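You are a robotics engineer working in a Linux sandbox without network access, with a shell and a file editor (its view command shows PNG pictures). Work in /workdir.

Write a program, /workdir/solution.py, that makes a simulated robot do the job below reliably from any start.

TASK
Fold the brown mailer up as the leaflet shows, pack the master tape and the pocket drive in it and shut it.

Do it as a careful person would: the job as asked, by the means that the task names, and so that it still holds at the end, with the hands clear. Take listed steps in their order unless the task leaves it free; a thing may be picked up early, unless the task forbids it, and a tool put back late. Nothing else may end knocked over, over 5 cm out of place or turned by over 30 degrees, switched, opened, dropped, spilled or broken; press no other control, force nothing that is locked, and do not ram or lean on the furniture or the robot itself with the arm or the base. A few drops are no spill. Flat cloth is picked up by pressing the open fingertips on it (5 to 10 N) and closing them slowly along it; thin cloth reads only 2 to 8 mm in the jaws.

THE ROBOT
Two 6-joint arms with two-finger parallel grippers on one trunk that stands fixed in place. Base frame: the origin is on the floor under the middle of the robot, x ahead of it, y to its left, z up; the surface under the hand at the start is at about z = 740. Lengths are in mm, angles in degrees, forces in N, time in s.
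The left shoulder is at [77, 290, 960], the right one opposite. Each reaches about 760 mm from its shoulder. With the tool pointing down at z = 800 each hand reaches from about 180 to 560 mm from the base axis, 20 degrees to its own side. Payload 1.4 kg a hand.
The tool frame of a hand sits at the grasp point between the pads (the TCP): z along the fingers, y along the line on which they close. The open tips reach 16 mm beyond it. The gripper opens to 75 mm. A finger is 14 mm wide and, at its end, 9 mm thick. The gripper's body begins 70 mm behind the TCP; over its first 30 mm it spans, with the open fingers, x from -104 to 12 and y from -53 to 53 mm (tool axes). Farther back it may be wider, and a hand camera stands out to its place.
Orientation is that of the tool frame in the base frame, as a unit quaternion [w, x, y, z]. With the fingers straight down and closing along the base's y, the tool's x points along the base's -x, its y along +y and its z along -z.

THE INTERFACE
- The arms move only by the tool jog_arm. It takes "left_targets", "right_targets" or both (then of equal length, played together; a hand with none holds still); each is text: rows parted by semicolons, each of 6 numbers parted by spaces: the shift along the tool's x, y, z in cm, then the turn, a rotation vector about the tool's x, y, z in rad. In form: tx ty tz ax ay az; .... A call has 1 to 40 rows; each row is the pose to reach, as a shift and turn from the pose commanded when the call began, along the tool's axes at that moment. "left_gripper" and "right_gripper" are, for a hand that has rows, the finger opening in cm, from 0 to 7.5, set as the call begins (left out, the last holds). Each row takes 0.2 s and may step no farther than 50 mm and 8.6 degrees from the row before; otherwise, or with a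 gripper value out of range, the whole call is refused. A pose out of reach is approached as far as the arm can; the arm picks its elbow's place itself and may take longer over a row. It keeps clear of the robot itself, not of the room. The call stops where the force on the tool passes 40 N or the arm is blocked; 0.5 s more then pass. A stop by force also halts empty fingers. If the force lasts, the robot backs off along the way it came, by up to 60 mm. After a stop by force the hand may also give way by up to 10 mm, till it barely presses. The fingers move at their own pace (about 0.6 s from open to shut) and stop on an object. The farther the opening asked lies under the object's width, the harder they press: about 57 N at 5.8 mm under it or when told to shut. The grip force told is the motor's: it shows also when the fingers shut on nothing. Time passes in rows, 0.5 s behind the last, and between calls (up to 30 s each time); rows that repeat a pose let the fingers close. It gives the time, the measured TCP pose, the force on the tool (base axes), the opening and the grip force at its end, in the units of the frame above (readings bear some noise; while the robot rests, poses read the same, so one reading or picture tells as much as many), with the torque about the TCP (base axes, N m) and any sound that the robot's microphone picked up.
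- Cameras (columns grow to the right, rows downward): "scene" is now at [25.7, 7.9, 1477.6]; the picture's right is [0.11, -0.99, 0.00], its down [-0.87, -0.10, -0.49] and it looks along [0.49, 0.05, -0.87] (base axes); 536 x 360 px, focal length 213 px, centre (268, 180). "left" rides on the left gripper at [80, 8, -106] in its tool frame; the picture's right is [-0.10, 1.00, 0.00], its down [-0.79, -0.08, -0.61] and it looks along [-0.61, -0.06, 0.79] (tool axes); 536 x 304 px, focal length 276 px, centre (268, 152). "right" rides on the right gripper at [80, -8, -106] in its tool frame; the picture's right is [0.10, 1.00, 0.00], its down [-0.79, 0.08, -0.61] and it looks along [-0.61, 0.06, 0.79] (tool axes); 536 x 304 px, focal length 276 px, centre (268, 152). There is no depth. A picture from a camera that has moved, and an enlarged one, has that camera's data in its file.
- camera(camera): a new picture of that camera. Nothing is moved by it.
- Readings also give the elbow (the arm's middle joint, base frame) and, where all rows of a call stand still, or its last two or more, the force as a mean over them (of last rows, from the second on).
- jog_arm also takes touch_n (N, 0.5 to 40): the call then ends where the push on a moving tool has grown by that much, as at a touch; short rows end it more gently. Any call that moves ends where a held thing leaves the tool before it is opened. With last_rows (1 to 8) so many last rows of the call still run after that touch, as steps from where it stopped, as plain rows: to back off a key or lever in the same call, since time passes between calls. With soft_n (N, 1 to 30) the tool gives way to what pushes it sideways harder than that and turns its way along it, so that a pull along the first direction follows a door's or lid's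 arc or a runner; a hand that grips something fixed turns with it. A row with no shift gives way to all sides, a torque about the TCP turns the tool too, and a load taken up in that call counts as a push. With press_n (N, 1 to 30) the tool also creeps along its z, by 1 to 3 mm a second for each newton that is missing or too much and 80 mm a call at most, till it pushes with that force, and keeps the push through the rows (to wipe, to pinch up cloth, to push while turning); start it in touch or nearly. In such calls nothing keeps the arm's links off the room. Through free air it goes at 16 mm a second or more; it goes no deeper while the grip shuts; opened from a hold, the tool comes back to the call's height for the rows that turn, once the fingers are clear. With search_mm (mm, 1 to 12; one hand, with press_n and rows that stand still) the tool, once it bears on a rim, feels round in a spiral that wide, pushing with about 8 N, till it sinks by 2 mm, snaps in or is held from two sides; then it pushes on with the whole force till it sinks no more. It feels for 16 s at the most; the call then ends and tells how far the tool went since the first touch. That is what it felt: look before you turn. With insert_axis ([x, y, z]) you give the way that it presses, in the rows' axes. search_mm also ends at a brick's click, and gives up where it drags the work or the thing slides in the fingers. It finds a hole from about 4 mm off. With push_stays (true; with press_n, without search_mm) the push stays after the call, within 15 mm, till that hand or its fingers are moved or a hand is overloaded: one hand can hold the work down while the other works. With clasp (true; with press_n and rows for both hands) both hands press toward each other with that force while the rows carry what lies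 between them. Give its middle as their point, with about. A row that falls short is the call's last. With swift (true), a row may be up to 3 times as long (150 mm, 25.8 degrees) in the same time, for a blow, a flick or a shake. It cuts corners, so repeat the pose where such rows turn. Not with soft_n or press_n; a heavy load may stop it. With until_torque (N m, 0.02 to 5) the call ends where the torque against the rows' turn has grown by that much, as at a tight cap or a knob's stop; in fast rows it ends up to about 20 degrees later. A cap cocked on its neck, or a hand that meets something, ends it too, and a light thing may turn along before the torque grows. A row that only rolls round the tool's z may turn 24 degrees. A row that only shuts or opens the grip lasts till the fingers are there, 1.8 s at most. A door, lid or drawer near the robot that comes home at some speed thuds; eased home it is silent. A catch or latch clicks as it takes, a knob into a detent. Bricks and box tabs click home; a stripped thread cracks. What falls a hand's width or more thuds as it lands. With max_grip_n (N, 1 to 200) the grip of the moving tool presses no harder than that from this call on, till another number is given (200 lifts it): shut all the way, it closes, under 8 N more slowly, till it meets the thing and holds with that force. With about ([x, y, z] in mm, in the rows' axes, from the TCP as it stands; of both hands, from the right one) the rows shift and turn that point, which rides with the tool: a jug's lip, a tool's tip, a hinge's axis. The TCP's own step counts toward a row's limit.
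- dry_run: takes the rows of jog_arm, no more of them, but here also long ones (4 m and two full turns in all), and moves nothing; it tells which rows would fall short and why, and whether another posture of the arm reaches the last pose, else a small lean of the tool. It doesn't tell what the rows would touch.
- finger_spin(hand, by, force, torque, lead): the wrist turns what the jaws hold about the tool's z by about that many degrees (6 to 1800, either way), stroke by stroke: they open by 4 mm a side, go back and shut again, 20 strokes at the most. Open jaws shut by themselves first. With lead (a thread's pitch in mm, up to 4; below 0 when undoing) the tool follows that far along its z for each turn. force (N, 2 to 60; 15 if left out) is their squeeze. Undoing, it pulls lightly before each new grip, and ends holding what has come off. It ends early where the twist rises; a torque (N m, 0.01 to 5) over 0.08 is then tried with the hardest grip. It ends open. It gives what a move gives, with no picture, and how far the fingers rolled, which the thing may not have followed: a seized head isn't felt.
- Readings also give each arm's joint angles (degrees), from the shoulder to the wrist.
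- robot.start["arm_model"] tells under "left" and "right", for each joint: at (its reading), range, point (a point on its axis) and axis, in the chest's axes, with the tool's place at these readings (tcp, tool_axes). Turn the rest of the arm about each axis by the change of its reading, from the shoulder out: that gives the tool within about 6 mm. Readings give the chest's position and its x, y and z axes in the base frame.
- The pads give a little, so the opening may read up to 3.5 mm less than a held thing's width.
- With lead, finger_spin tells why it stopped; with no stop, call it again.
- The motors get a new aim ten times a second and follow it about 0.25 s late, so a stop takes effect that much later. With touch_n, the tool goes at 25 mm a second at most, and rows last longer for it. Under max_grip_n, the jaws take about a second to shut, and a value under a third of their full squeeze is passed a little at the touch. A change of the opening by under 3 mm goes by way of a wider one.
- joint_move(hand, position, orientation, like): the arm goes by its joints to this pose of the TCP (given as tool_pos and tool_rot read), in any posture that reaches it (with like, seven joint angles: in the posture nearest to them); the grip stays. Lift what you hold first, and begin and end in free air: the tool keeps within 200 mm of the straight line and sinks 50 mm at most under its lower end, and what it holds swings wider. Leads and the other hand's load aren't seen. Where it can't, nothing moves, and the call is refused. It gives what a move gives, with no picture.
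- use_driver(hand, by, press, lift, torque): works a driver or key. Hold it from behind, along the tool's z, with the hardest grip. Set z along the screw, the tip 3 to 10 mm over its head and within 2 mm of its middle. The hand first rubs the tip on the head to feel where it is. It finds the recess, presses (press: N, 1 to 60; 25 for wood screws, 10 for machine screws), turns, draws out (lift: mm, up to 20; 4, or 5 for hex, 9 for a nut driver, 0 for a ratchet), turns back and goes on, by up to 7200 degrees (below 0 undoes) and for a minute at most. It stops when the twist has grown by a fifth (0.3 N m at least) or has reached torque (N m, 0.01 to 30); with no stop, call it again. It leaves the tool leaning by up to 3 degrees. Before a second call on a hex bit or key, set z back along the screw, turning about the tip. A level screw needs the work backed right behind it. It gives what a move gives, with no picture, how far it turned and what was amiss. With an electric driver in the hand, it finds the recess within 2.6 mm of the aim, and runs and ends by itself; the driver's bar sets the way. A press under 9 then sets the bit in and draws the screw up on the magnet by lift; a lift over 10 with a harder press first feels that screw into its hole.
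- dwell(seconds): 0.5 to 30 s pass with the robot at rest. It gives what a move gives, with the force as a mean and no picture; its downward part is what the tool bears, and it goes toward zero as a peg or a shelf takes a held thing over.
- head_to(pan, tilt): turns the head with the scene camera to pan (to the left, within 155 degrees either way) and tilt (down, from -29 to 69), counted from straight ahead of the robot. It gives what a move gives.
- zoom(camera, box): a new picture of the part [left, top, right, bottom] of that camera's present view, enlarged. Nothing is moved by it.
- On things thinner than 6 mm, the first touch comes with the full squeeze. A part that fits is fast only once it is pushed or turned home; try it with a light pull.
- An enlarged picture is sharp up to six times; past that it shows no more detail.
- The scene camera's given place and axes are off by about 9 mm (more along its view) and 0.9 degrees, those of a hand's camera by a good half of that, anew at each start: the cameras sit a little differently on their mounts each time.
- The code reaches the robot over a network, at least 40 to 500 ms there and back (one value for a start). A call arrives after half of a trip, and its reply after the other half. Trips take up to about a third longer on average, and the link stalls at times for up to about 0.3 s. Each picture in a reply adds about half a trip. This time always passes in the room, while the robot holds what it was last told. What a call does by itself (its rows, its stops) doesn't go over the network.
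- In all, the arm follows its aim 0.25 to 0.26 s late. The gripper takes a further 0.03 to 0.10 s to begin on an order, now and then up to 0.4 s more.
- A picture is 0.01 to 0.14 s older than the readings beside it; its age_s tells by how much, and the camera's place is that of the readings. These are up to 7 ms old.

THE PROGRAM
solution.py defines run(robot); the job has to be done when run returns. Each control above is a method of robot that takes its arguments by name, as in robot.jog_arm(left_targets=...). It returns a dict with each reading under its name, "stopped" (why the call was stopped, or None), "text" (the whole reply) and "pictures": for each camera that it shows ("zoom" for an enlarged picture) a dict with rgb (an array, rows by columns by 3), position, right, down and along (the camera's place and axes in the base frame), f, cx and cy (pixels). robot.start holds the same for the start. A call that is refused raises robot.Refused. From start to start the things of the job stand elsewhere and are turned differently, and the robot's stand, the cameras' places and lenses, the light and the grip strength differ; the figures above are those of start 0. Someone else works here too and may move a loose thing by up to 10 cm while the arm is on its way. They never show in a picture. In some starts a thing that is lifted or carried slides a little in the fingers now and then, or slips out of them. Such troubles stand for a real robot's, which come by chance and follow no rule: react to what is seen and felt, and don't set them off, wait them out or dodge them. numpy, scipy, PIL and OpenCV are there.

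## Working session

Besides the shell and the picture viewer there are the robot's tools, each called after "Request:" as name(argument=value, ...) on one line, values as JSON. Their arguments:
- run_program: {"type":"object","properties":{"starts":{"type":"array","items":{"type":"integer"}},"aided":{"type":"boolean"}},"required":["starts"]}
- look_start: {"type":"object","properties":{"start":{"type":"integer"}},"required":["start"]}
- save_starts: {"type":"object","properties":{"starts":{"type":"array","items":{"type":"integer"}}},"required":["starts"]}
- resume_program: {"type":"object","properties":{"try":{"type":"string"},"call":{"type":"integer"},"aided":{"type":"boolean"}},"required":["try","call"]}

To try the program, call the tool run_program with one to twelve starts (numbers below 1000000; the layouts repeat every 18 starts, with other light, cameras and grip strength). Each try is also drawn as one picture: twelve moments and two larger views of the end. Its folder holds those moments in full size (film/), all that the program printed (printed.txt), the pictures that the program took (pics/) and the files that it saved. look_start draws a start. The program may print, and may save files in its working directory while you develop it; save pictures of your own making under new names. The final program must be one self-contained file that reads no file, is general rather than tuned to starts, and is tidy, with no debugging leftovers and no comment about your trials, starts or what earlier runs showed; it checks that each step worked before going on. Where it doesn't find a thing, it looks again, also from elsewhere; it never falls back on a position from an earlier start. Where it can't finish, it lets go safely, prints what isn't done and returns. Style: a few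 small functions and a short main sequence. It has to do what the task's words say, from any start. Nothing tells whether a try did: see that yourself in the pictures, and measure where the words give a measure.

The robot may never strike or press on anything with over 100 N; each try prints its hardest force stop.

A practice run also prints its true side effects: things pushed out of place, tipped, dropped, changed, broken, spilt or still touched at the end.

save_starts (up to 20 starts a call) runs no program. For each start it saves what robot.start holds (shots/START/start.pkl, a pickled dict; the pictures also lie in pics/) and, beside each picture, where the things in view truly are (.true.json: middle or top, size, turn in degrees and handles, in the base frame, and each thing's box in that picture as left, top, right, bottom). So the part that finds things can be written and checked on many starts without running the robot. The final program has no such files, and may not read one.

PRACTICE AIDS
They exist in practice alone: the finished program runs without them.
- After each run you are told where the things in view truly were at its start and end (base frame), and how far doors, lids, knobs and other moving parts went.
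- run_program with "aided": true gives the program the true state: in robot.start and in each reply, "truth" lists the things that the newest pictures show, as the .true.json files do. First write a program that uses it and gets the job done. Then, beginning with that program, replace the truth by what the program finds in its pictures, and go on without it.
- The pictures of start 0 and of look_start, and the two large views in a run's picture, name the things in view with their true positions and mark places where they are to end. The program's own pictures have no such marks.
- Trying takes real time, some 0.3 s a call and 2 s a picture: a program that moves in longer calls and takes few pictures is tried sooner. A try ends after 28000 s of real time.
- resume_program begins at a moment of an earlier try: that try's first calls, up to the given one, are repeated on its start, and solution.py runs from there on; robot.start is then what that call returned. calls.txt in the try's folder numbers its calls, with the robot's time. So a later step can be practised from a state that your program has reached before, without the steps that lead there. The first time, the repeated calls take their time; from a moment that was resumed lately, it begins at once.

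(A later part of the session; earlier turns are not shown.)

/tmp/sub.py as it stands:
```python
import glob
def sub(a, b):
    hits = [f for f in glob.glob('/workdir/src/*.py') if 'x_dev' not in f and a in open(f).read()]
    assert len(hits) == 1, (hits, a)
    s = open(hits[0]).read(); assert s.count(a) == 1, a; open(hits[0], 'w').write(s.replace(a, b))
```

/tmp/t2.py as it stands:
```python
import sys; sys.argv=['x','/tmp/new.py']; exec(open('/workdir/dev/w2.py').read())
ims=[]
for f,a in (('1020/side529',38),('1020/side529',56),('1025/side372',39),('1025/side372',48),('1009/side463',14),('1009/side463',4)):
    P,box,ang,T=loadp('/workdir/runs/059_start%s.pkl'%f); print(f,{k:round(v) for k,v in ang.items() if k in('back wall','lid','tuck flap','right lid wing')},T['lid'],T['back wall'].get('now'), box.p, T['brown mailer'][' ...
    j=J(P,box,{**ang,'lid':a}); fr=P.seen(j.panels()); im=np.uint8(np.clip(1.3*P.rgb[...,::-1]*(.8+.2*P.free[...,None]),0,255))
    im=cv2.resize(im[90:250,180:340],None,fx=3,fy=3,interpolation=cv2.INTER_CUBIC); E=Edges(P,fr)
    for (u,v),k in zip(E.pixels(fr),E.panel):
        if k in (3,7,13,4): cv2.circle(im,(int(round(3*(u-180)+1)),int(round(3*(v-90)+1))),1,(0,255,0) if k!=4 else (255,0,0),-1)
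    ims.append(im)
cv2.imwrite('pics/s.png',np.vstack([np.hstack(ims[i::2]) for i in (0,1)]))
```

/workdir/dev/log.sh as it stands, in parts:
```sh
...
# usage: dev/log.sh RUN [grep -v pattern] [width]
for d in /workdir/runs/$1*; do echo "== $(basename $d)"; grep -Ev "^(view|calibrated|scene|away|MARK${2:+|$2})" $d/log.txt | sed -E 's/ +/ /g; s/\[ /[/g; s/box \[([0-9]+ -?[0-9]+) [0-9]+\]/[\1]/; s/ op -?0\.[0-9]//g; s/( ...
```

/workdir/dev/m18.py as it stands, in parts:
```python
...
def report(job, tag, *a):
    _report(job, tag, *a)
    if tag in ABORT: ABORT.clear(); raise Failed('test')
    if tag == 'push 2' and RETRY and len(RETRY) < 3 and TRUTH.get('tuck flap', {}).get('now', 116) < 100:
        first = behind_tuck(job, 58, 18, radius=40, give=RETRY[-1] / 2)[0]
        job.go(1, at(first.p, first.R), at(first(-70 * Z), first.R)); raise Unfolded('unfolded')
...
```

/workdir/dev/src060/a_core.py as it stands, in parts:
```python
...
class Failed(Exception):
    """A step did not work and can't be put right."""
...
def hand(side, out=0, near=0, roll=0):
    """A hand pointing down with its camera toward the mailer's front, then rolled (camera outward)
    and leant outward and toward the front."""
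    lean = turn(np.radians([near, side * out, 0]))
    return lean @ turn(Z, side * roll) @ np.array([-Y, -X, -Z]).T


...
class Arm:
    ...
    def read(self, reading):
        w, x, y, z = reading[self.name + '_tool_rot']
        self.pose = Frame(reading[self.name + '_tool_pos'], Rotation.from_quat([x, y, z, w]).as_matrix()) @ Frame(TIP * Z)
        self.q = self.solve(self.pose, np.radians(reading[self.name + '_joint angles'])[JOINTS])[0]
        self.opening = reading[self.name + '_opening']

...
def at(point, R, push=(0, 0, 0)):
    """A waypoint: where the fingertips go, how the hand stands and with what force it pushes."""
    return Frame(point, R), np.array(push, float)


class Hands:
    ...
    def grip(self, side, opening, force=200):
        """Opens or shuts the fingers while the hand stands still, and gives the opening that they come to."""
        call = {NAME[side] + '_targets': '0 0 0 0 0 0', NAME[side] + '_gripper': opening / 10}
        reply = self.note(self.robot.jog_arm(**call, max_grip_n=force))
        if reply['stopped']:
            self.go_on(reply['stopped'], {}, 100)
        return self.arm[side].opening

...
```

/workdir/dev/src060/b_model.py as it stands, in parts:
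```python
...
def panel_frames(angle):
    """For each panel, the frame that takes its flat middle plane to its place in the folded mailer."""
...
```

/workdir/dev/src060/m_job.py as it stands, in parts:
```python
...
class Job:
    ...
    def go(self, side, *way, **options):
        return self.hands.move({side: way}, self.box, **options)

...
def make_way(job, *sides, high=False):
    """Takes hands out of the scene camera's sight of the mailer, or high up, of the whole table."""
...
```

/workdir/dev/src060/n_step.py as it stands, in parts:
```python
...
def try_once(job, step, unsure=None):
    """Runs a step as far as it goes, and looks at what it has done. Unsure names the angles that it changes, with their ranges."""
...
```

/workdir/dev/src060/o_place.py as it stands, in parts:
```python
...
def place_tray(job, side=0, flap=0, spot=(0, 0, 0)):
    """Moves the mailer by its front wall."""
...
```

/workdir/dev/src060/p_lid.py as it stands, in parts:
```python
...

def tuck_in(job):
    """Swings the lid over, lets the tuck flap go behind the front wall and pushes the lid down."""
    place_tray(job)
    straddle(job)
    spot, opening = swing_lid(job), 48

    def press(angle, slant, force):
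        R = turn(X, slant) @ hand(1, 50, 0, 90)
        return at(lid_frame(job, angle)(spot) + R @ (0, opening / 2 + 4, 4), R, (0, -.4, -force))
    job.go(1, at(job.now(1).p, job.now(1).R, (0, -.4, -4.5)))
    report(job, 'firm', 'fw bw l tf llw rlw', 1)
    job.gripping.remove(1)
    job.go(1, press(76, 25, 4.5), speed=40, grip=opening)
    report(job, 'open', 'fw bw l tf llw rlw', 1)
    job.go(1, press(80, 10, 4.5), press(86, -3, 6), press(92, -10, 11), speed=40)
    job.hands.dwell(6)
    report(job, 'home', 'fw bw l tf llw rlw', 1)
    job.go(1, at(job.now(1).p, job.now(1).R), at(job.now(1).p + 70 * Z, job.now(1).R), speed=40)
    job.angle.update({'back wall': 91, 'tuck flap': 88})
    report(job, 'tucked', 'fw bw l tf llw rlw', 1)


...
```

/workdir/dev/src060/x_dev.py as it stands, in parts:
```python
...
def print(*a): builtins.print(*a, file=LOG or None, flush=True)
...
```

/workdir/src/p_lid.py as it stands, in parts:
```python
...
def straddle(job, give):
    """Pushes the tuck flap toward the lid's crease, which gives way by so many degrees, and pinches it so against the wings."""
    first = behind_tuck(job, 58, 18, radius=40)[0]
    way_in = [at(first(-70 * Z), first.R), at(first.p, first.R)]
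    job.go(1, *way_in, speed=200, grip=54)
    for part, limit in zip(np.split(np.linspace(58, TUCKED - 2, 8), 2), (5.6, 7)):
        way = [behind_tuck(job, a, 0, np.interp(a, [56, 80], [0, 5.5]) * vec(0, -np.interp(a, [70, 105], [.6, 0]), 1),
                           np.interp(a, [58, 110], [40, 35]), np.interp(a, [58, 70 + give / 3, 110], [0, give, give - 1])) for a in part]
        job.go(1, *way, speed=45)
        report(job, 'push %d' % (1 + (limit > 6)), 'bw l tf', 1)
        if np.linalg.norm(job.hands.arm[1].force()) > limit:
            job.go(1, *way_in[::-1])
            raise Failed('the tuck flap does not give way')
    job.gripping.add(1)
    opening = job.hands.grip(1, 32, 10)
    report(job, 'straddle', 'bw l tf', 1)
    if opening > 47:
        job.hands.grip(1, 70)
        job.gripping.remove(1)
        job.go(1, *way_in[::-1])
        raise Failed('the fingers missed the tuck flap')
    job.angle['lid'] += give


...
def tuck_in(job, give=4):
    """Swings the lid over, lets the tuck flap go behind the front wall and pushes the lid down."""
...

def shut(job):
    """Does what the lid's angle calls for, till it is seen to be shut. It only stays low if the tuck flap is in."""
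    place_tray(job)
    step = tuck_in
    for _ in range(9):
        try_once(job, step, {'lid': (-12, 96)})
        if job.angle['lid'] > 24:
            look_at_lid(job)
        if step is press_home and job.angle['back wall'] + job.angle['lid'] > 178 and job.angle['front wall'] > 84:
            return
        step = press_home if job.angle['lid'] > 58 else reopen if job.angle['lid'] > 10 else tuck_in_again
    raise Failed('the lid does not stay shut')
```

```bash
cd /workdir; cat > /tmp/tr.py <<'EOF'
import re,sys,glob
for d in sorted(glob.glob('runs/%s_start*'%sys.argv[1])):
    L=open(d+'/log.txt').read()
    pre=L.split('MARK wings')[0]
    print('==',d[-3:], [l[:45] for l in pre.split('\n') if l.startswith(('FAILED','GAVE','STOPPED'))])
    if 'MARK wings' not in L: continue
    out=[]
    for l in L.split('MARK wings')[1].split('\n'):
        g=lambda k:(re.search(r' %s=(-?\d+)'%k,l) or [0,'?'])[1]
        if l.startswith('AGAIN'): out.append('\n  A'+l[12:])
        elif l.startswith('push'): out.append('p%s/%s'%(g('l'),g('tf')))
        elif l.startswith('straddle'): out.append('S%s/%s op%s'%(g('l'),g('tf'),l.split()[-1]))
        elif l.startswith('opened'): out.append('O%s'%g('l'))
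        elif l.startswith('tucked'): out.append('T%s/%s'%(g('l'),g('tf')))
        elif l.startswith('shut'): out.append('H%s'%g('l'))
        elif l.startswith('beside'): out.append('b%s(%s)'%(l.split()[1],g('l')))
        elif l.startswith(('FAILED','GAVE','STOPPED')): out.append(l.split('#')[0][:60])
        elif l.startswith('DONE'): out.append('DONE')
    print('  ',' '.join(out))
EOF
python3 /tmp/tr.py 062
```

```text
== 216 ['STOPPED stopped in row 11 (right hand): the f', 'FAILED a move was stopped #65 t=146 box [403 ']
   p4/104 p5/116 S5/116 op33.3 FAILED test  b20(18) O-10 
  A 22 lid -12 bw 86 p4/111 p-5/110 S-5/110 op53.8 FAILED the fingers missed the tuck flap  
  A 22 lid -12 bw 86 p6/112 p-3/109 S-4/109 op53.5 FAILED the fingers missed the tuck flap  
  A 22 lid -9 bw 86 p6/112 p-3/109 S-3/109 op53.2 FAILED the fingers missed the tuck flap  
  A 22 lid -8 bw 86 p1/70 p-5/69 
  A 26 lid -9 bw 86 p2/70 p-4/69 
  A 30 lid -9 bw 87 p10/112 p4/109 S3/110 op53.4 FAILED the fingers missed the tuck flap  
  A 22 lid -6 bw 87 p6/70 p-2/70 
  A 26 lid -7 bw 88 p10/107 p1/107 S0/107 op53.7 FAILED the fingers missed the tuck flap  
  A 22 lid -8 bw 88 p9/108 STOPPED stopped in row 4 (right hand): the held thing left t p-1/109 S-2/110 op53.3 FAILED the fingers missed the tuck flap  
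  A 22 lid -6 bw 87 p8/107 STOPPED stopped in row 4 (right hand): the held thing left t p-2/108 S-2/109 op53.7 FAILED the fingers missed the tuck flap  GAVE UP Failed the lid does not stay shut
== 217 ['STOPPED stopped in row 11 (left hand): the fo', 'FAILED a move was stopped #54 t=134 box [276 ', 'STOPPED stopped in row 1 (right hand): the he', 'STOPPED stopped in row 1 (left hand): the hel']
   p4/109 p4/115 S6/116 op41.1 FAILED test  b24(20) O18 b20(18) O-11 
  A 28 lid -13 bw 84 p8/112 p5/110 S4/110 op53.5 FAILED the fingers missed the tuck flap  
  A 28 lid 0 bw 85 p14/110 p6/107 S5/108 op53.6 FAILED the fingers missed the tuck flap  
  A 28 lid -7 bw 85 p12/109 p4/108 S3/110 op53.3 FAILED the fingers missed the tuck flap  
  A 28 lid -5 bw 85 p13/110 p5/73 
  A 32 lid -3 bw 86 p16/109 p7/111 S7/111 op53.4 FAILED the fingers missed the tuck flap  
  A 28 lid -3 bw 84 p13/111 p3/73 
  A 32 lid -3 bw 86 p16/109 p7/73 
  A 36 lid 0 bw 86 p16/111 p9/110 S9/110 op53.4 FAILED the fingers missed the tuck flap  
  A 28 lid -3 bw 86 p12/110 p4/108 S3/109 op53.4 FAILED the fingers missed the tuck flap  GAVE UP Failed the lid does not stay shut
== 219 ['STOPPED stopped in row 1 (right hand): the he']
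   p4/104 p6/116 S5/116 op37.0 FAILED test  b24(20) O-10 
  A 28 lid -11 bw 83 p8/110 p2/69 
  A 32 lid -5 bw 84 p12/109 p6/69 
  A 36 lid 0 bw 84 p16/107 p8/70 S9/69 op48.0 FAILED the fingers missed the tuck flap  
  A 28 lid -5 bw 86 p13/108 p5/108 S5/108 op53.6 FAILED the fingers missed the tuck flap  
  A 28 lid -8 bw 87 p14/109 p6/108 S6/108 op53.7 FAILED the fingers missed the tuck flap  
  A 28 lid -7 bw 86 p14/110 p6/108 S6/109 op53.9 FAILED the fingers missed the tuck flap  
  A 28 lid -6 bw 86 p14/109 p6/109 S5/109 op53.5 FAILED the fingers missed the tuck flap  
  A 28 lid -7 bw 86 p14/110 p6/108 S6/109 op53.8 FAILED the fingers missed the tuck flap  
  A 28 lid -7 bw 86 p14/109 p6/109 S6/110 op53.6 FAILED the fingers missed the tuck flap  GAVE UP Failed the lid does not stay shut
== 220 ['STOPPED stopped in row 1 (right hand): the he']
   p4/104 p4/116 S5/116 op33.9 FAILED test  b44(38) O-1 
  A 22 lid -3 bw 84 p15/107 p16/116 S25/116 op40.7 STOPPED stopped in row 1 (right hand): the held thing left t T91/88 b96(91) H92 b92(92) DONE
== 222 ['FAILED the fingers missed the master tape #39', 'STOPPED stopped in row 1 (right hand): the he', 'STOPPED stopped in row 1 (right hand): the he', 'STOPPED stopped in row 2 (right hand): the he']
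   p3/105 p5/116 S6/116 op35.5 STOPPED stopped in row 1 (right hand): the held thing left t FAILED test  b48(40) O31 b36(31) O30 b36(30) O31 b36(31) O-5 
  A 28 lid -6 bw 84 p17/107 p4/110 S4/110 op53.4 FAILED the fingers missed the tuck flap  
  A 28 lid -6 bw 83 p17/106 p6/109 S6/109 op53.6 FAILED the fingers missed the tuck flap  
  A 28 lid -6 bw 84 p17/107 p5/110 S6/109 op53.4 FAILED the fingers missed the tuck flap  
  A 28 lid -6 bw 83 p16/108 p4/72 
  A 32 lid -3 bw 84 p18/109 p10/109 S9/109 op53.1 FAILED the fingers missed the tuck flap  GAVE UP Failed the lid does not stay shut
== 223 ['FAILED the fingers missed the master tape #39']
   p4/106 p6/116 S6/116 op37.5 FAILED test  b44(39) O-1 
  A 22 lid -4 bw 86 p17/107 p19/116 S26/116 op45.7 T91/88 b92(91) H92 b92(92) DONE
== 225 []
   p3/107 p4/116 S6/116 op39.5 FAILED test  b40(39) O-4 
  A 22 lid -5 bw 85 p14/110 p-0/72 
  A 26 lid -5 bw 85 p15/109 p4/110 S4/110 op53.2 FAILED the fingers missed the tuck flap  
  A 22 lid -8 bw 85 p15/108 p1/107 S-0/108 op53.5 FAILED the fingers missed the tuck flap  
  A 22 lid -8 bw 85 p15/110 p16/116 S24/116 op43.6 STOPPED stopped in row 1 (right hand): the held thing left t T91/88 b96(91) H92 b92(92) DONE
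== 227 []
   p3/104 p4/116 S5/116 op37.3 STOPPED stopped in row 1 (right hand): the held thing left t FAILED test  b44(41) O-9 
  A 28 lid -9 bw 84 p36/78 p31/116 S35/116 op32.0 STOPPED stopped in row 1 (right hand): the held thing left t STOPPED stopped in row 2 (right hand): the held thing left t T52/56 b52(52) O44 b44(44) O-3 
  A 28 lid -5 bw 84 p42/74 p54/70 
  A 32 lid 7 bw 86 p44/78 p42/89 
  A 36 lid 8 bw 86 p32/93 p31/110 S41/116 op31.3 STOPPED stopped in row 1 (right hand): the held thing left t STOPPED stopped in row 4 (right hand): the held thing left t T53/56 b52(53) O42 b36(42) O-5 
  A 28 lid -7 bw 84 p42/73 p56/69 
  A 32 lid 11 bw 85 p50/70 p59/69 
  A 36 lid 15 bw 85 p52/70 p62/69 S62/69 op33.4 T53/56 b52(53) GAVE UP Failed the lid does not stay shut
== 228 ['STOPPED stopped in row 1 (left hand): the hel']
   p4/106 p5/115 S5/116 op38.0 FAILED test  b44(39) O-7 
  A 28 lid -6 bw 84 p36/85 p5/108 S5/108 op53.9 FAILED the fingers missed the tuck flap  
  A 28 lid -5 bw 84 p39/74 p46/70 
  A 32 lid 12 bw 84 p22/106 p10/109 S9/111 op53.1 FAILED the fingers missed the tuck flap  
  A 28 lid 6 bw 85 p34/90 p26/114 S31/116 op40.2 STOPPED stopped in row 3 (right hand): the held thing left t T92/88 b92(92) H92 b92(92) DONE
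== 230 ['FAILED the fingers missed the pocket drive #3']
   p4/104 p4/116 S5/116 op38.9 FAILED test  b20(19) O-12 
  A 28 lid -13 bw 82 p8/111 p1/74 
  A 32 lid -8 bw 83 p14/111 p7/112 S7/112 op53.1 FAILED the fingers missed the tuck flap  
  A 28 lid -5 bw 84 p13/109 p5/74 
  A 32 lid 0 bw 82 p14/109 p6/74 
  A 36 lid 0 bw 83 p15/110 p6/74 S6/74 op49.2 FAILED the fingers missed the tuck flap  
  A 28 lid -3 bw 83 p12/110 p5/74 
  A 32 lid 0 bw 82 p14/109 p7/74 
  A 36 lid 5 bw 80 p13/112 p6/115 S6/115 op53.5 FAILED the fingers missed the tuck flap  
  A 28 lid -1 bw 81 p10/111 p3/74 
  A 32 lid 3 bw 80 p12/111 p6/74 
  A 36 lid 3 bw 80 p13/112 p6/114 S6/114 op54.0 FAILED the fingers missed the tuck flap  
  A 28 lid -1 bw 81 p11/111 p2/112 S2/112 op53.4 FAILED the fingers missed the tuck flap  
  A 28 lid -0 bw 81 p10/110 p4/111 S4/111 op52.9 FAILED the fingers missed the tuck flap  
  A 28 lid -0 bw 81 p10/111 p3/74 
  A 32 lid -0 bw 81 p12/110 p7/113 S7/113 op52.6 FAILED the fingers missed the tuck flap  GAVE UP Failed the lid does not stay shut
== 231 ['STOPPED stopped in row 4 (right hand): the he', 'STOPPED stopped in row 1 (left hand): the hel']
   p3/108 p4/116 S5/116 op39.4 FAILED test  b40(37) O-2 
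  A 28 lid -2 bw 84 p14/108 STOPPED stopped in row 4 (right hand): the held thing left t p4/73 
  A 32 lid -0 bw 84 p17/110 p10/111 S9/112 op52.9 FAILED the fingers missed the tuck flap  
  A 28 lid -4 bw 83 p15/111 p5/109 S5/110 op53.7 FAILED the fingers missed the tuck flap  
  A 28 lid -6 bw 84 p14/106 p5/73 
  A 32 lid 0 bw 83 p17/111 p9/109 S8/110 op53.5 FAILED the fingers missed the tuck flap  
  A 28 lid -5 bw 83 p14/108 p5/73 
  A 32 lid -0 bw 83 p17/110 p8/111 S8/111 op53.5 FAILED the fingers missed the tuck flap  
  A 28 lid -5 bw 83 p14/107 p6/108 S6/108 op53.8 FAILED the fingers missed the tuck flap  
  A 28 lid -4 bw 83 p14/112 STOPPED stopped in row 4 (right hand): the held thing left t p5/108 S5/108 op53.7 FAILED the fingers missed the tuck flap  
  A 28 lid -4 bw 83 p15/111 p5/110 S4/110 op53.2 FAILED the fingers missed the tuck flap  GAVE UP Failed the lid does not stay shut
== 233 ['STOPPED stopped in row 1 (right hand): the he', 'STOPPED stopped in row 1 (left hand): the hel']
   p3/106 p4/116 S6/116 op41.6 FAILED test  b20(20) O-8 
  A 22 lid -9 bw 84 p1/74 p-6/73 
  A 26 lid -12 bw 85 p2/74 p-3/73 
  A 30 lid -7 bw 83 p13/113 p6/110 S5/110 op53.0 FAILED the fingers missed the tuck flap  
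  A 22 lid -3 bw 84 p6/74 p-2/74 
  A 26 lid -6 bw 85 p10/105 p1/74 
  A 30 lid -0 bw 82 p13/113 p5/109 S5/109 op53.7 FAILED the fingers missed the tuck flap  
  A 22 lid -0 bw 83 p8/112 p-1/109 S-2/110 op53.1 FAILED the fingers missed the tuck flap  
  A 22 lid -0 bw 82 p7/111 p-2/74 
  A 26 lid 0 bw 82 p10/111 p3/74 
  A 30 lid 6 bw 80 p11/115 p4/111 S4/111 op53.4 FAILED the fingers missed the tuck flap  
  A 22 lid 2 bw 81 p6/108 p-3/74 
  A 26 lid 0 bw 82 p7/74 p-0/73 
  A 30 lid -0 bw 82 p12/112 p5/111 S5/111 op53.6 FAILED the fingers missed the tuck flap  
  A 22 lid -0 bw 82 p6/74 p-2/73 
  A 26 lid 0 bw 82 p8/79 p0/73 
  A 30 lid 0 bw 82 p12/112 p5/74 S5/74 op51.7 FAILED the fingers missed the tuck flap  
  A 22 lid -0 bw 82 p6/75 p-2/74 
  A 26 lid 0 bw 82 p10/113 p1/110 S1/109 op53.6 FAILED the fingers missed the tuck flap  GAVE UP Failed the lid does not stay shut
```

```bash
cd /workdir; grep -E '^(ledge|open |opened)' runs/062_start222/log.txt | head -12 | sed -E 's/box \[[^]]*\]//; s/ llw=.* R \[/ R [/; s/ +/ /g' | cut -c1-150; for s in 216 217; do echo == $s; grep -B4 -A3 '^FAILED a move' runs/062_start$s/log.txt | sed -E 's/ +/ /g' | cut -c1-260; done; sed -n '1,400p' src/o_things.py | grep -n "^def \|\"\"\"" | cut -c1-160
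```

```text
open #372 t=762 -90/3 fw=82 bw=91 l=72 tf=99 R [ 26.2 -31.9 73.1] F [ 2.1 -1.4 -1.1] op 48.2
ledge #384 t=784 -92/0 bw=91 l=40 tf=72 llw=100 rlw=100 L [-94.6 -46.2 43.4] F [ 1.1 -1.1 -8.3] op 0.0
open 33 #386 t=790 -92/0 bw=91 l=29 tf=72 R [-56.7 -60.5 133.2] F [1.7 0. 2.1] op 0.0 L [-108.4 -65.7 21.7] F [ 0.7 -0.1 -2.2] op 0.0
open 9 #387 t=791 -94/0 bw=91 l=31 tf=71 R [-54.9 2.5 182.2] F [-0.2 0.2 -0.1] op 0.0 L [-108.3 -65.7 21.6] F [ 0.6 -0.1 -2. ] op 0.0
open -15 #388 t=793 -94/0 bw=91 l=31 tf=71 R [-49.3 62.5 191.4] F [-0.2 -0. -0.1] op 0.0 L [-108.3 -65.7 21.6] F [ 0.6 -0.1 -2. ] op 0.0
open -40 #389 t=795 -94/0 bw=91 l=31 tf=71 R [-44.8 115.1 172.9] F [-0.2 -0.1 -0.1] op 0.0 L [-108.3 -65.8 21.6] F [ 0.6 -0.1 -2. ] op 0.0
opened #391 t=805 -94/0 bw=91 l=31 tf=71 R [ 14.9 -52.9 198.3] F [ 1. -0. 1.1] op 0.0 L [-108.1 -65.8 21.5] F [ 0.4 -0.1 -1.8] op 0.0
ledge #401 t=827 -94/0 bw=91 l=31 tf=71 llw=100 rlw=100? L [-103.1 -63.2 24.6] F [-1.9 -0.6 -1.8] op 0.0
open 22 #403 t=833 -95/0 bw=91 l=30 tf=71 R [-53. -40.5 154.8] F [0. 0. 0.2] op 0.0 L [-110.2 -69.3 16.9] F [-0.6 -0.1 -0. ] op 0.0
open 1 #404 t=835 -95/0 bw=91 l=30 tf=71 R [-51.8 17.6 184.2] F [ 0.5 -0.4 0.2] op 0.0 L [-110.3 -69.2 16.9] F [-0.6 -0.1 -0.1] op 0.0
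open -19 #405 t=837 -95/0 bw=91 l=30 tf=71 R [-50.3 68.2 191.2] F [-0.3 0.1 -0.3] op 0.0 L [-110.3 -69.2 16.9] F [-0.6 -0.1 -0.1] op 0.0
open -40 #406 t=839 -95/0 bw=91 l=30 tf=71 R [-47. 115. 173.9] F [ 0.1 -0.1 -0. ] op 0.0 L [-110.2 -69.2 16.9] F [-0.6 -0.1 -0.1] op 0.0
== 216
look #61 fit 0.23 box [391.2 9.1 740.7] -36.0 err [-34.8 5.1] -5.0 tilt 0 
look #62 fit 0.85 box [417.2 4. 740.7] -30.3 err [-8.8 -0. ] 0.7 tilt 0 
STOPPED stopped in row 11 (right hand): the force on the tool passed its limit at 40 N (the readings are from after the stop); the commanded pose is now the measured one
Setback: a move was stopped
FAILED a move was stopped #65 t=146 box [403 5 742] -37/0 R [ -38.9 -117.5 1. ] F [-0. 0. -0.] op 0.0 L [-83.7 138.2 4.7] F [ 0. 0. -0.] op 0.0
look #70 fit 0.94 box [394.6 4.9 740.7] -36.7 err [-8.4 -0.1] 0.3 tilt 0 
dragged #73 t=160 box [385 7 741] -44/0 R [ 61. -72. 2.9] F [-2.1 -1.6 -5.1] op 0.0 L [-80. 140.1 3.5] F [ 0.9 -1. -5.2] op 0.0
look #76 fit 0.95 box [376.4 6. 740.7] -43.6 err [-8.6 -1. ] 0.4 tilt 0 
== 217
dragged #48 t=118 box [273 28 742] -104/0 R [ 75.7 167.9 3.2] F [-1.5 1.9 -5.7] op 0.0 L [-129.2 17.2 4.3] F [ 1.4 -2.3 -5.1] op 0.2
look #51 fit 0.98 box [269.2 22. 740.7] -104.2 err [-3.8 -5. ] -0.2 tilt 0 
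STOPPED stopped in row 11 (left hand): the force on the tool passed its limit at 40 N (the readings are from after the stop); the commanded pose is now the measured one
Setback: a move was stopped
FAILED a move was stopped #54 t=134 box [276 10 742] -84/0 R [101.6 104.4 4. ] F [ 0. -0. 0.] op 0.0 L [-136.9 96.7 2.6] F [-0. -0. 0.] op 0.2
look #59 fit 0.16 box [272.6 45.1 740.7] -94.3 err [-4.4 35.1] -10.3 tilt 0 
look #59 fit 0.14 box [273.2 4.9 740.7] -94.9 err [-3.8 -5.1] -10.9 tilt 0 
look #59 fit 0.16 box [274.9 43.8 740.7] -94.0 err [-2.1 33.8] -10.0 tilt 0 
6:def item_views(job):
7:    """Pictures of the table: first the scene camera's, then the right hand's from several places."""
15:def see_items(job, names):
16:    """Finds items anywhere on the table."""
34:def from_shoulder(job, points):
38:def from_walls(job, points):
39:    """How far points of the table lie from all card that stands up."""
44:def reaching(job, point):
45:    """How the right hand stands to press on a point: it leans toward its shoulder when far,
46:    away from it when near, and away from upright card."""
53:def slide_item(job, name, goal):
54:    """Presses shut fingers on an item and slides it over the table."""
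66:def from_card(job, points):
71:def room(job, points):
72:    """How far an item at these points would lie outside the space in which the blank is turned and folded."""
78:def free_spots(job, name, lack):
79:    """Spots to slide an item to, the best first: where nothing is lacking, well on the table,
80:    in easy reach and clear of the other item."""
92:def park(job, name):
93:    """Slides an item out of the way of the folding. The left hand holds the blank down if it lies on it."""
100:def clear_space(job):
101:    """Parks the items that lie in the way, the outer one first."""
112:def grasp_stance(job, item, margin=0):
113:    """How the right hand can stand to grip an item across its width, clear of the mailer and the room's walls, or None."""
127:def handy_spot(job, name):
128:    """The spot to slide an item to so that the hand can grip it."""
135:def holds(job, name):
139:def pick_up(job, name, grasp, R):
140:    """Checks an item's place with the hand's camera, and grips it. Gives the pose of the grip."""
158:def lay_in(job, name, level):
159:    """Carries an item, as low as the wall allows, to the middle of the mailer and lays it down at this height."""
173:def put_back(job, picked):
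174:    """Takes an item that is still in the fingers back to where they picked it up."""
181:def fetch(job, name, level):
182:    """Packs an item, or first slides it to where the hand can grip it."""
196:def is_packed(job, name, level):
203:def pack(job):
204:    """Packs first the item that is the handier, and the other on top of it."""
```

```bash
cd /workdir; grep -B12 '^STOPPED stopped in row 11' runs/062_start216/log.txt | sed -E 's/ +/ /g' | cut -c1-200; echo; grep -A22 '^#65 ' runs/062_start216/replies.txt | cut -c1-330 | grep -v 'chest\|elbow\|head pan\|opening\|grasp\|torque\|_rot'; echo; grep -A22 '^#54 ' runs/062_start217/replies.txt | cut -c1-330 | grep -v 'chest\|elbow\|head pan\|opening\|grasp\|torque\|_rot'; grep -l "passed its limit" runs/05[3-9]*/log.txt runs/06*/log.txt 2>/dev/null; ls -d runs/05[3-9]*/log.txt runs/06*/log.txt | wc -l
```

```text
look #43 fit 0.95 box [466.4 83.7 740.7] -15.1 err [-9.6 0.7] 0.9 tilt 0 
saw #45 master tape 0.83 [ 392.5 -150.5 740.7] 119 err [-5.5 -0.5] 2 tilt 0
saw #45 pocket drive 0.75 [ 469.5 -249.5 740.7] 24 err [-5.5 -2.5] 0 tilt 0
slid master tape #49 t=100 box [476 83 742] -16/0 R [ -6.2 -456. 14.9] F [ 0.2 -1.1 -5. ] op 0.0
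look #52 fit 0.96 box [466.4 83.7 740.7] -15.1 err [-9.6 0.7] 0.9 tilt 0 
saw #54 master tape 0.82 [ 342.5 -358.5 740.7] 117 err [-3.5 -3.5] 0 tilt 0
saw #54 pocket drive 0.75 [ 469.5 -249.5 740.7] 24 err [-5.5 -2.5] 0 tilt 0
dragged #58 t=122 box [426 4 742] -31/0 R [ 8.1 -96.8 0.7] F [-1. -2.9 -3.1] op 0.0 L [-74.2 136.7 3.9] F [ 1.9 -2.7 -6.2] op 0.0
look #61 fit 0.23 box [395.4 16.7 740.7] -36.4 err [-30.6 12.7] -5.4 tilt 0 
look #61 fit 0.16 box [382.8 27.9 740.7] -40.4 err [-43.2 23.9] -9.4 tilt 0 
look #61 fit 0.23 box [391.2 9.1 740.7] -36.0 err [-34.8 5.1] -5.0 tilt 0 
look #62 fit 0.85 box [417.2 4. 740.7] -30.3 err [-8.8 -0. ] 0.7 tilt 0 
STOPPED stopped in row 11 (right hand): the force on the tool passed its limit at 40 N (the readings are from after the stop); the commanded pose is now the measured one

#65 sent [array([406., -91., 761.]), array([423., 172., 761.])]
time_s: 145.6
left_tool_pos: [421.3, 173.2, 763.1]
left_contact_force: [1.7, -0.4, -0.1]
left_joint angles: [12.2, 41.0, 0.0, 101.3, 35.4, 60.5, -63.0]
right_tool_pos: [329.9, -77.3, 761.9]
right_contact_force: [0.3, -0.5, 0.4]
right_joint angles: [34.4, 26.6, 0.0, 129.0, 1.8, 72.9, -24.5]
left joints allow a turn about the tool's z of: [50.0, -190.0]
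right joints allow a turn about the tool's z of: [150.0, -90.0]

#54 sent [array([313., -97., 762.]), array([454.,  93., 757.])]
time_s: 133.9
left_tool_pos: [398.2, 144.1, 757.6]
left_contact_force: [-3.8, -0.6, 0.4]
left_joint angles: [19.2, 35.5, 0.0, 112.7, 20.0, 67.6, -42.9]
right_tool_pos: [354.0, -96.6, 762.7]
right_contact_force: [2.6, 1.1, 0.7]
right_joint angles: [27.2, 32.2, 0.0, 117.9, 18.7, 62.4, -51.8]
left joints allow a turn about the tool's z of: [70.0, -170.0]
right joints allow a turn about the tool's z of: [180.0, -60.0]
runs/053_start34/log.txt
runs/056_start144/log.txt
runs/056_start147/log.txt
runs/062_start216/log.txt
runs/062_start217/log.txt
97
```

```bash
cd /workdir; sed -n '1,48p' src/b_model.py | cut -c1-170; grep -n "^def hand" -A8 src/*.py | cut -c1-190; cat loc/t2.py | cut -c1-200 | head -40; cat loc/b2.py | cut -c1-200
```

```text
def flip(points, sx=1, sy=1):
    return [(x * sx, y * sy) for x, y in points]


def whole(half):
    return half + flip(half, -1)[::-1]


def blank():
    """Each panel of the mailer: its parent, a point of its crease, the crease's axis and its flat outline."""
    ear = [(80, 55), (123, 55), (127, 59), (127, 94), (102, 109), (80, 110.4)]
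    wing = [(72, 115), (79, 116), (90, 120.5), (99, 126.5), (107, 134), (116, 145), (124, 157), (124, 187.5), (72, 205.5)]
    notch = [(11 * cos(a), 11 * sin(a) - 112.3) for a in (0, 30, 60, 90)]
    panels = {'floor': (None, (0, 0), X, whole([(80, -51.5), (83.3, -51.5), (83.3, 51.5), (80, 51.5)])),
              'front wall': ('floor', (0, -51.5), -X, whole([(80, -51.5), (80, -112.3)] + notch)),
              'back wall': ('floor', (0, 51.5), X, whole([(80, 51.5), (80, 112.3)])),
              'lid': ('back wall', (0, 112.3), X, whole([(72, 112.3), (72, 212.3)])),
              'tuck flap': ('lid', (0, 212.3), X, whole([(67.5, 212.3), (67.5, 251), (65.5, 259), (60, 265), (52, 267)]))}
    for side, name in NAME.items():
        for part, parent, outline in (
                ('front ear', 'front wall', flip(ear, 1, -1)), ('back ear', 'back wall', ear), ('lid wing', 'lid', wing),
                ('outer wall', 'floor', [(83.3, -51.5), (89, -53), (144.3, -53), (144.3, 53), (89, 53), (83.3, 51.5)]),
                ('wall top', name + ' outer wall', [(144.3, -49), (151.1, -49), (151.1, 49), (144.3, 49)]),
                ('inner wall', name + ' wall top', [(151.1, -49), (209.5, -45.5), (209.5, 45.5), (151.1, 49)])):
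            panels[name + ' ' + part] = (parent, (side * outline[0][0], 0), -side * Y, flip(outline, side))
    return panels


PANELS = blank()
SLOTS = [flip([(74, -11), (78.5, -11), (78.5, 11), (74, 11)], side) for side in NAME]
GRID = vec(220, 120)  # the flat blank is drawn in half millimetres from this far left and in front of the origin


def side_parts(side):
    return [NAME[side] + part for part in (' outer wall', ' wall top', ' inner wall')]


def draw_blank():
    labels = np.full((800, 880), -1, np.int16)
    for label, outline in [*enumerate(p[3] for p in PANELS.values()), *((-1, slot) for slot in SLOTS)]:
        cv2.fillPoly(labels, [np.int32((outline + GRID) * 32)], label, shift=4)
    return labels


LABELS = draw_blank()

src/a_core.py:52:def hand(side, out=0, near=0, roll=0):
src/a_core.py-53-    """A hand pointing down with its camera toward the mailer's front, then rolled (camera outward)
src/a_core.py-54-    and leant outward and toward the front."""
src/a_core.py-55-    lean = turn(np.radians([near, side * out, 0]))
src/a_core.py-56-    return lean @ turn(Z, side * roll) @ np.array([-Y, -X, -Z]).T
src/a_core.py-57-
src/a_core.py-58-
src/a_core.py-59-class Frame:
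src/a_core.py-60-    """A place and a rotation."""
--
src/o_things.py:127:def handy_spot(job, name):
src/o_things.py-128-    """The spot to slide an item to so that the hand can grip it."""
src/o_things.py-129-    def lack(points):
src/o_things.py-130-        return np.maximum(155 - from_walls(job, points), np.linalg.norm(points - job.box((300, 0, 0)), axis=1) / 10)
src/o_things.py-131-    spots, R = free_spots(job, name, lack), job.items[name].R
src/o_things.py-132-    return next((spot for margin in (18, 6) for spot in spots[:240:3] if grasp_stance(job, Frame(spot, R), margin)), spots[0])
src/o_things.py-133-
src/o_things.py-134-
src/o_things.py-135-def holds(job, name):
exec(open('/workdir/loc/h.py').read())
import os
s=Sim(box=eval(os.environ.get("B","(365,12,-48)")),items=((430,-350,0),(540,-350,0)),mu_t=.42); s.auto=1; s.views=eval(os.environ.get("V","[(70,25,(0,30,80),520)]"))
exec(open(sys.argv[1]).read())
try: run(s)
finally: s.sheet()
# batch test of tuck_in with a soft lid (env CODE = file with overrides)
exec(open('/workdir/loc/h.py').read())
import multiprocessing as mp
PRE = lambda job: None
if 'CODE' in os.environ: exec(open(os.environ['CODE']).read())
def one(case):
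    dy, dz, mu, dl, pre = case
    s = Sim(mu_t=.42, mu_f=mu); s.quiet = 1
    job = resume(s, 'wings'); s.preset(**{**dict(llw=(172, 99), rlw=(172, 99), tf=(116, 63)), **pre}); job.hands.dwell(1)
    out = []
    def look_(job, unsure=None):
        job.hands.note(job.robot.dwell(.3)); m = TRUTH['brown mailer']; job.box = Frame([*m['centre'][:2], 740], turn(Z, m['yaw'])) @ Frame((0, dy, dz)); job.angle = {n: TRUTH[n]['now'] for n in job.a
    def rep(job, tag, names='', *sides):
        a = s.angles(); p, R = s.box(); tilt = np.degrees(np.arccos(min(1, R[2, 2])))
        if tag in TAGS: out.append('%s %.0f/%.0f/%.0f%s' % (tag.replace(' ', ''), a['back wall'], a['lid'], a['tuck flap'], ' T%.0f' % tilt if tilt > 2 else '') + (' F%.1f' % np.linalg.norm(job.hands.
    globals()['look'] = look_; globals()['report'] = rep; globals()['place_tray'] = lambda job: None
    look_(job); p0 = s.box()[0].copy(); a = s.angles(); out.append('%.0f/%.0f/%.0f' % (a['back wall'], a['lid'], a['tuck flap']))
    try: PRE(job); STEP(job)
    except Failed as e: out.append('FAILED')
    return '%3d %3d %.1f %2d ' % case[:4] + ' | '.join(out) + ' moved %.0f' % np.linalg.norm(s.box()[0] - p0)
TAGS = os.environ.get('TAGS', 'push 0,push 1,push 2,straddle,lid 24,lid 70,tucked').split(',')
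STEP = globals().get('STEP', tuck_in)
with mp.Pool(os.cpu_count()) as P:
    for r in P.map(one, MORE, 1): builtins.print(r)
```

```bash
cd /workdir; cp dev/src060/p_lid.py src/p_lid.py; cat > /tmp/e3.py <<'EOF'
exec(open('/tmp/sub.py').read())
sub('''    job.gripping.add(1)
    job.hands.grip(1, 32, 10)
    report(job, 'straddle', 'bw l tf', 1)
''', '''    opening = job.hands.grip(1, 32, 10)
    report(job, 'straddle', 'bw l tf', 1)
    if opening > 47:
        job.hands.grip(1, 70)
        job.go(1, *way_in[::-1])
        raise Failed('the fingers missed the tuck flap')
    job.gripping.add(1)
''')
sub('''def tuck_in(job):
    """Swings the lid over, lets the tuck flap go behind the front wall and pushes the lid down."""
    place_tray(job)
    straddle(job)
    spot''', '''def tuck_in(job):
    """Swings the lid over, lets the tuck flap go behind the front wall and pushes the lid down."""
    spot''')
sub('''def shut(job):
    """Does what the lid's angle calls for, till it is seen to be shut. It only stays low if the tuck flap is in."""
    for _ in range(8):
        step = press_home if job.angle['lid'] > 58 else reopen if job.angle['lid'] > 18 else tuck_in
        try_once(job, step, {'lid': (0, 96)})
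''', '''def first_stroke(job):
    place_tray(job)
    straddle(job)
    tuck_in(job)


def later_stroke(job):
    """A lid that has been over once is too soft to push against, so the left hand stands in its wing's way."""
    place_tray(job)
    R = hand(-1, 66, 0, 90)
    stop = panel_frames({**job.angle, 'lid': job.angle['lid'] + 3})['left lid wing']((-133, 166, 12))
    way_in = [at(stop - 80 * R @ Z - 20 * Y, R), at(stop - 20 * Y, R)]
    job.go(-1, *way_in, speed=200, grip=0)
    job.go(-1, at(stop, R), speed=50)
    report(job, 'stop', 'bw l tf llw', -1)
    try:
        straddle(job)
    finally:
        job.go(-1, *way_in[::-1])
    make_way(job, -1)
    report(job, 'alone', 'bw l tf llw', 1)
    tuck_in(job)


def shut(job):
    """Does what the lid's angle calls for, till it is seen to be shut. It only stays low if the tuck flap is in."""
    step = first_stroke
    for _ in range(10):
        try_once(job, step, {'lid': (-12, 96)})
''')
sub('''            return
    raise Failed('the lid does not stay shut')
''', '''            return
        step = press_home if job.angle['lid'] > 58 else reopen if job.angle['lid'] > 10 else later_stroke
    raise Failed('the lid does not stay shut')
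''')
EOF
python3 /tmp/e3.py; sed -n 13,17p loc/b2.py | cut -c150-500; nproc
cat > /tmp/c1.py <<'EOF'
soft = lambda l, rest: dict(l=(70, l, rest), tf=(125, 71))
MORE = [(dy, dz, mu, dl, soft(-3, -3)) for mu in (.45, .9) for dy, dz, dl in ((0,0,0),(4,0,0),(-4,0,0),(0,4,0),(0,-4,0),(0,0,5),(0,0,-5))]
STEP = globals()[os.environ['STEP']]
EOF
dev/mk.sh dev/m17.py; for s in first_stroke later_stroke; do STEP=$s TAGS='stop,push 1,push 2,straddle,alone,lid 70,tucked' CODE=/tmp/c1.py timeout 280 python3 loc/b2.py 2>&1 | cut -c1-190; echo; done
```

```text
 2 else '') + (' F%.1f' % np.linalg.norm(job.hands.arm[1].force()) if tag[:4] == 'push' else ' op%.0f' % job.hands.arm[1].opening if tag == 'straddle' else ''))


2
undefined: none
  0   0 0.5  0 85/-3/71 | push1 84/3/97 F4.0 | push2 84/8/115 F5.3 | straddle 84/16/115 T8 op32 | lid70 91/72/99 | tucked 91/92/88 moved 8
  4   0 0.5  0 85/-3/71 | push1 84/3/95 F4.3 | push2 84/7/113 F5.9 | straddle 84/14/115 T8 op32 | lid70 91/71/109 | tucked 91/92/88 moved 7
 -4   0 0.5  0 85/-3/71 | push1 84/4/97 F3.7 | push2 84/10/115 F4.8 | straddle 84/15/115 T6 op35 | lid70 91/73/99 | tucked 91/92/88 moved 4
  0   4 0.5  0 85/-3/71 | push1 84/2/94 F3.6 | push2 84/7/113 F4.8 | straddle 84/10/115 T5 op32 | lid70 91/71/100 | tucked 91/92/88 moved 10
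  0  -4 0.5  0 85/-3/71 | push1 84/5/99 F4.4 | push2 84/10/115 F5.9 | straddle 84/21/115 T10 op32 | lid70 91/74/101 | tucked 91/92/88 moved 4
  0   0 0.5  5 85/-3/71 | push1 84/4/101 F3.5 | push2 84/9/115 F4.8 | straddle 84/15/115 T6 op39 | lid70 91/70/113 | tucked 91/92/88 moved 5
  0   0 0.5 -5 85/-3/71 | push1 84/3/90 F4.5 | push2 84/8/107 F6.5 | straddle 84/8/115 T4 op32 | lid70 91/72/99 | tucked 91/92/88 moved 2
  0   0 0.9  0 85/-3/71 | push1 84/2/97 F3.8 | push2 84/8/115 F5.1 | straddle 84/15/115 T7 op34 | lid70 91/71/114 | tucked 91/92/88 moved 6
  4   0 0.9  0 85/-3/71 | push1 84/2/96 F4.1 | push2 84/6/115 F5.7 | straddle 84/16/115 T9 op32 | lid70 91/71/113 | tucked 91/92/88 moved 5
 -4   0 0.9  0 85/-3/71 | push1 84/3/98 F3.6 | push2 84/8/115 F4.6 | straddle 84/13/115 T5 op38 | lid70 91/71/115 | tucked 91/92/88 moved 7
  0   4 0.9  0 85/-3/71 | push1 84/1/95 F3.4 | push2 84/5/114 F4.4 | straddle 84/10/115 T5 op35 | lid70 91/68/115 | tucked 91/92/88 moved 6
  0  -4 0.9  0 85/-3/71 | push1 84/4/100 F4.3 | push2 84/10/115 F5.9 | straddle 84/21/115 T10 op33 | lid70 91/74/114 | tucked 91/92/88 moved 6
  0   0 0.9  5 85/-3/71 | push1 84/3/102 F3.3 | push2 84/8/115 F4.6 | straddle 84/13/115 T4 op42 | lid70 91/67/115 | tucked 91/92/88 moved 4
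  0   0 0.9 -5 85/-3/71 | push1 84/2/91 F4.4 | push2 84/7/108 F6.3 | straddle 84/9/115 T4 op32 | lid70 90/72/99 | tucked 91/92/88 moved 11

  0   0 0.5  0 85/-3/71 | stop 84/-3/71 | push1 84/3/97 F3.9 | push2 84/4/115 F5.0 | straddle 84/11/115 T6 op34 | alone 84/12/115 T6 | lid70 91/71/100 | tucked 91/92/88 moved 7
  4   0 0.5  0 85/-3/71 | stop 84/-3/71 | push1 84/1/98 F4.1 | push2 84/2/115 F5.4 | straddle 84/11/115 T8 op32 | alone 84/11/115 T8 | lid70 91/69/109 | tucked 91/92/88 moved 5
 -4   0 0.5  0 85/-3/71 | stop 84/-3/71 | push1 84/4/98 F3.7 | push2 84/7/115 F4.7 | straddle 84/12/115 T5 op36 | alone 84/12/115 T4 | lid70 91/73/99 | tucked 91/92/88 moved 2
  0   4 0.5  0 85/-3/71 | stop 84/-3/71 | push1 84/2/94 F3.5 | push2 84/4/113 F4.7 | straddle 84/8/115 T4 op33 | alone 84/8/115 T5 | lid70 91/69/102 | tucked 91/92/88 moved 9
  0  -4 0.5  0 85/-3/71 | stop 84/-3/71 | push1 84/3/101 F4.3 | push2 84/4/115 F5.8 | straddle 84/14/115 T8 op34 | alone 84/15/115 T8 | lid70 91/73/103 | tucked 91/92/88 moved 2
  0   0 0.5  5 85/-3/71 | stop 84/-3/71 | push1 84/4/101 F3.4 | push2 84/7/115 F5.0 | straddle 84/13/115 T5 op39 | alone 84/13/115 T4 | lid70 91/71/110 | tucked 91/92/88 moved 6
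  0   0 0.5 -5 85/-3/71 | stop 84/-3/71 | push1 84/0/93 F4.3 | push2 84/1/111 F5.9 | straddle 84/4/115 T3 op32 | alone 84/4/115 T4 | lid70 91/71/101 | tucked 91/92/88 moved 4
  0   0 0.9  0 85/-3/71 | stop 84/-3/71 | push1 84/2/98 F3.8 | push2 84/4/115 F5.4 | straddle 84/11/115 T6 op33 | alone 84/11/115 T6 | lid70 91/70/111 | tucked 91/92/88 moved 8
  4   0 0.9  0 85/-3/71 | stop 84/-3/71 | push1 84/0/98 F4.0 | push2 84/2/115 F5.9 | straddle 84/9/115 T6 op32 | alone 84/9/115 T8 | lid70 91/67/113 | tucked 91/92/88 moved 7
 -4   0 0.9  0 85/-3/71 | stop 84/-3/71 | push1 84/3/98 F3.6 | push2 84/6/115 F4.7 | straddle 84/12/115 T4 op37 | alone 84/12/115 T3 | lid70 91/70/113 | tucked 91/92/88 moved 9
  0   4 0.9  0 85/-3/71 | stop 84/-3/71 | push1 84/1/95 F3.4 | push2 84/3/115 F4.5 | straddle 84/8/115 T4 op35 | alone 84/8/115 T4 | lid70 91/70/108 | tucked 91/92/88 moved 6
  0  -4 0.9  0 85/-3/71 | stop 84/-3/71 | push1 84/3/101 F4.2 | push2 84/5/115 F6.4 | straddle 84/15/115 T8 op32 | alone 84/15/115 T9 | lid70 91/70/112 | tucked 91/92/88 moved 9
  0   0 0.9  5 85/-3/71 | stop 84/-3/71 | push1 84/3/102 F3.3 | push2 84/6/115 F4.7 | straddle 84/12/115 T4 op42 | alone 84/12/115 T3 | lid70 91/68/115 | tucked 91/92/88 moved 4
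  0   0 0.9 -5 85/-3/71 | stop 84/-3/71 | push1 84/-0/93 F4.2 | push2 84/1/111 F6.4 | straddle 84/3/115 T2 op32 | alone 84/3/115 T3 | lid70 91/71/100 | tucked 91/92/88 moved 12
```

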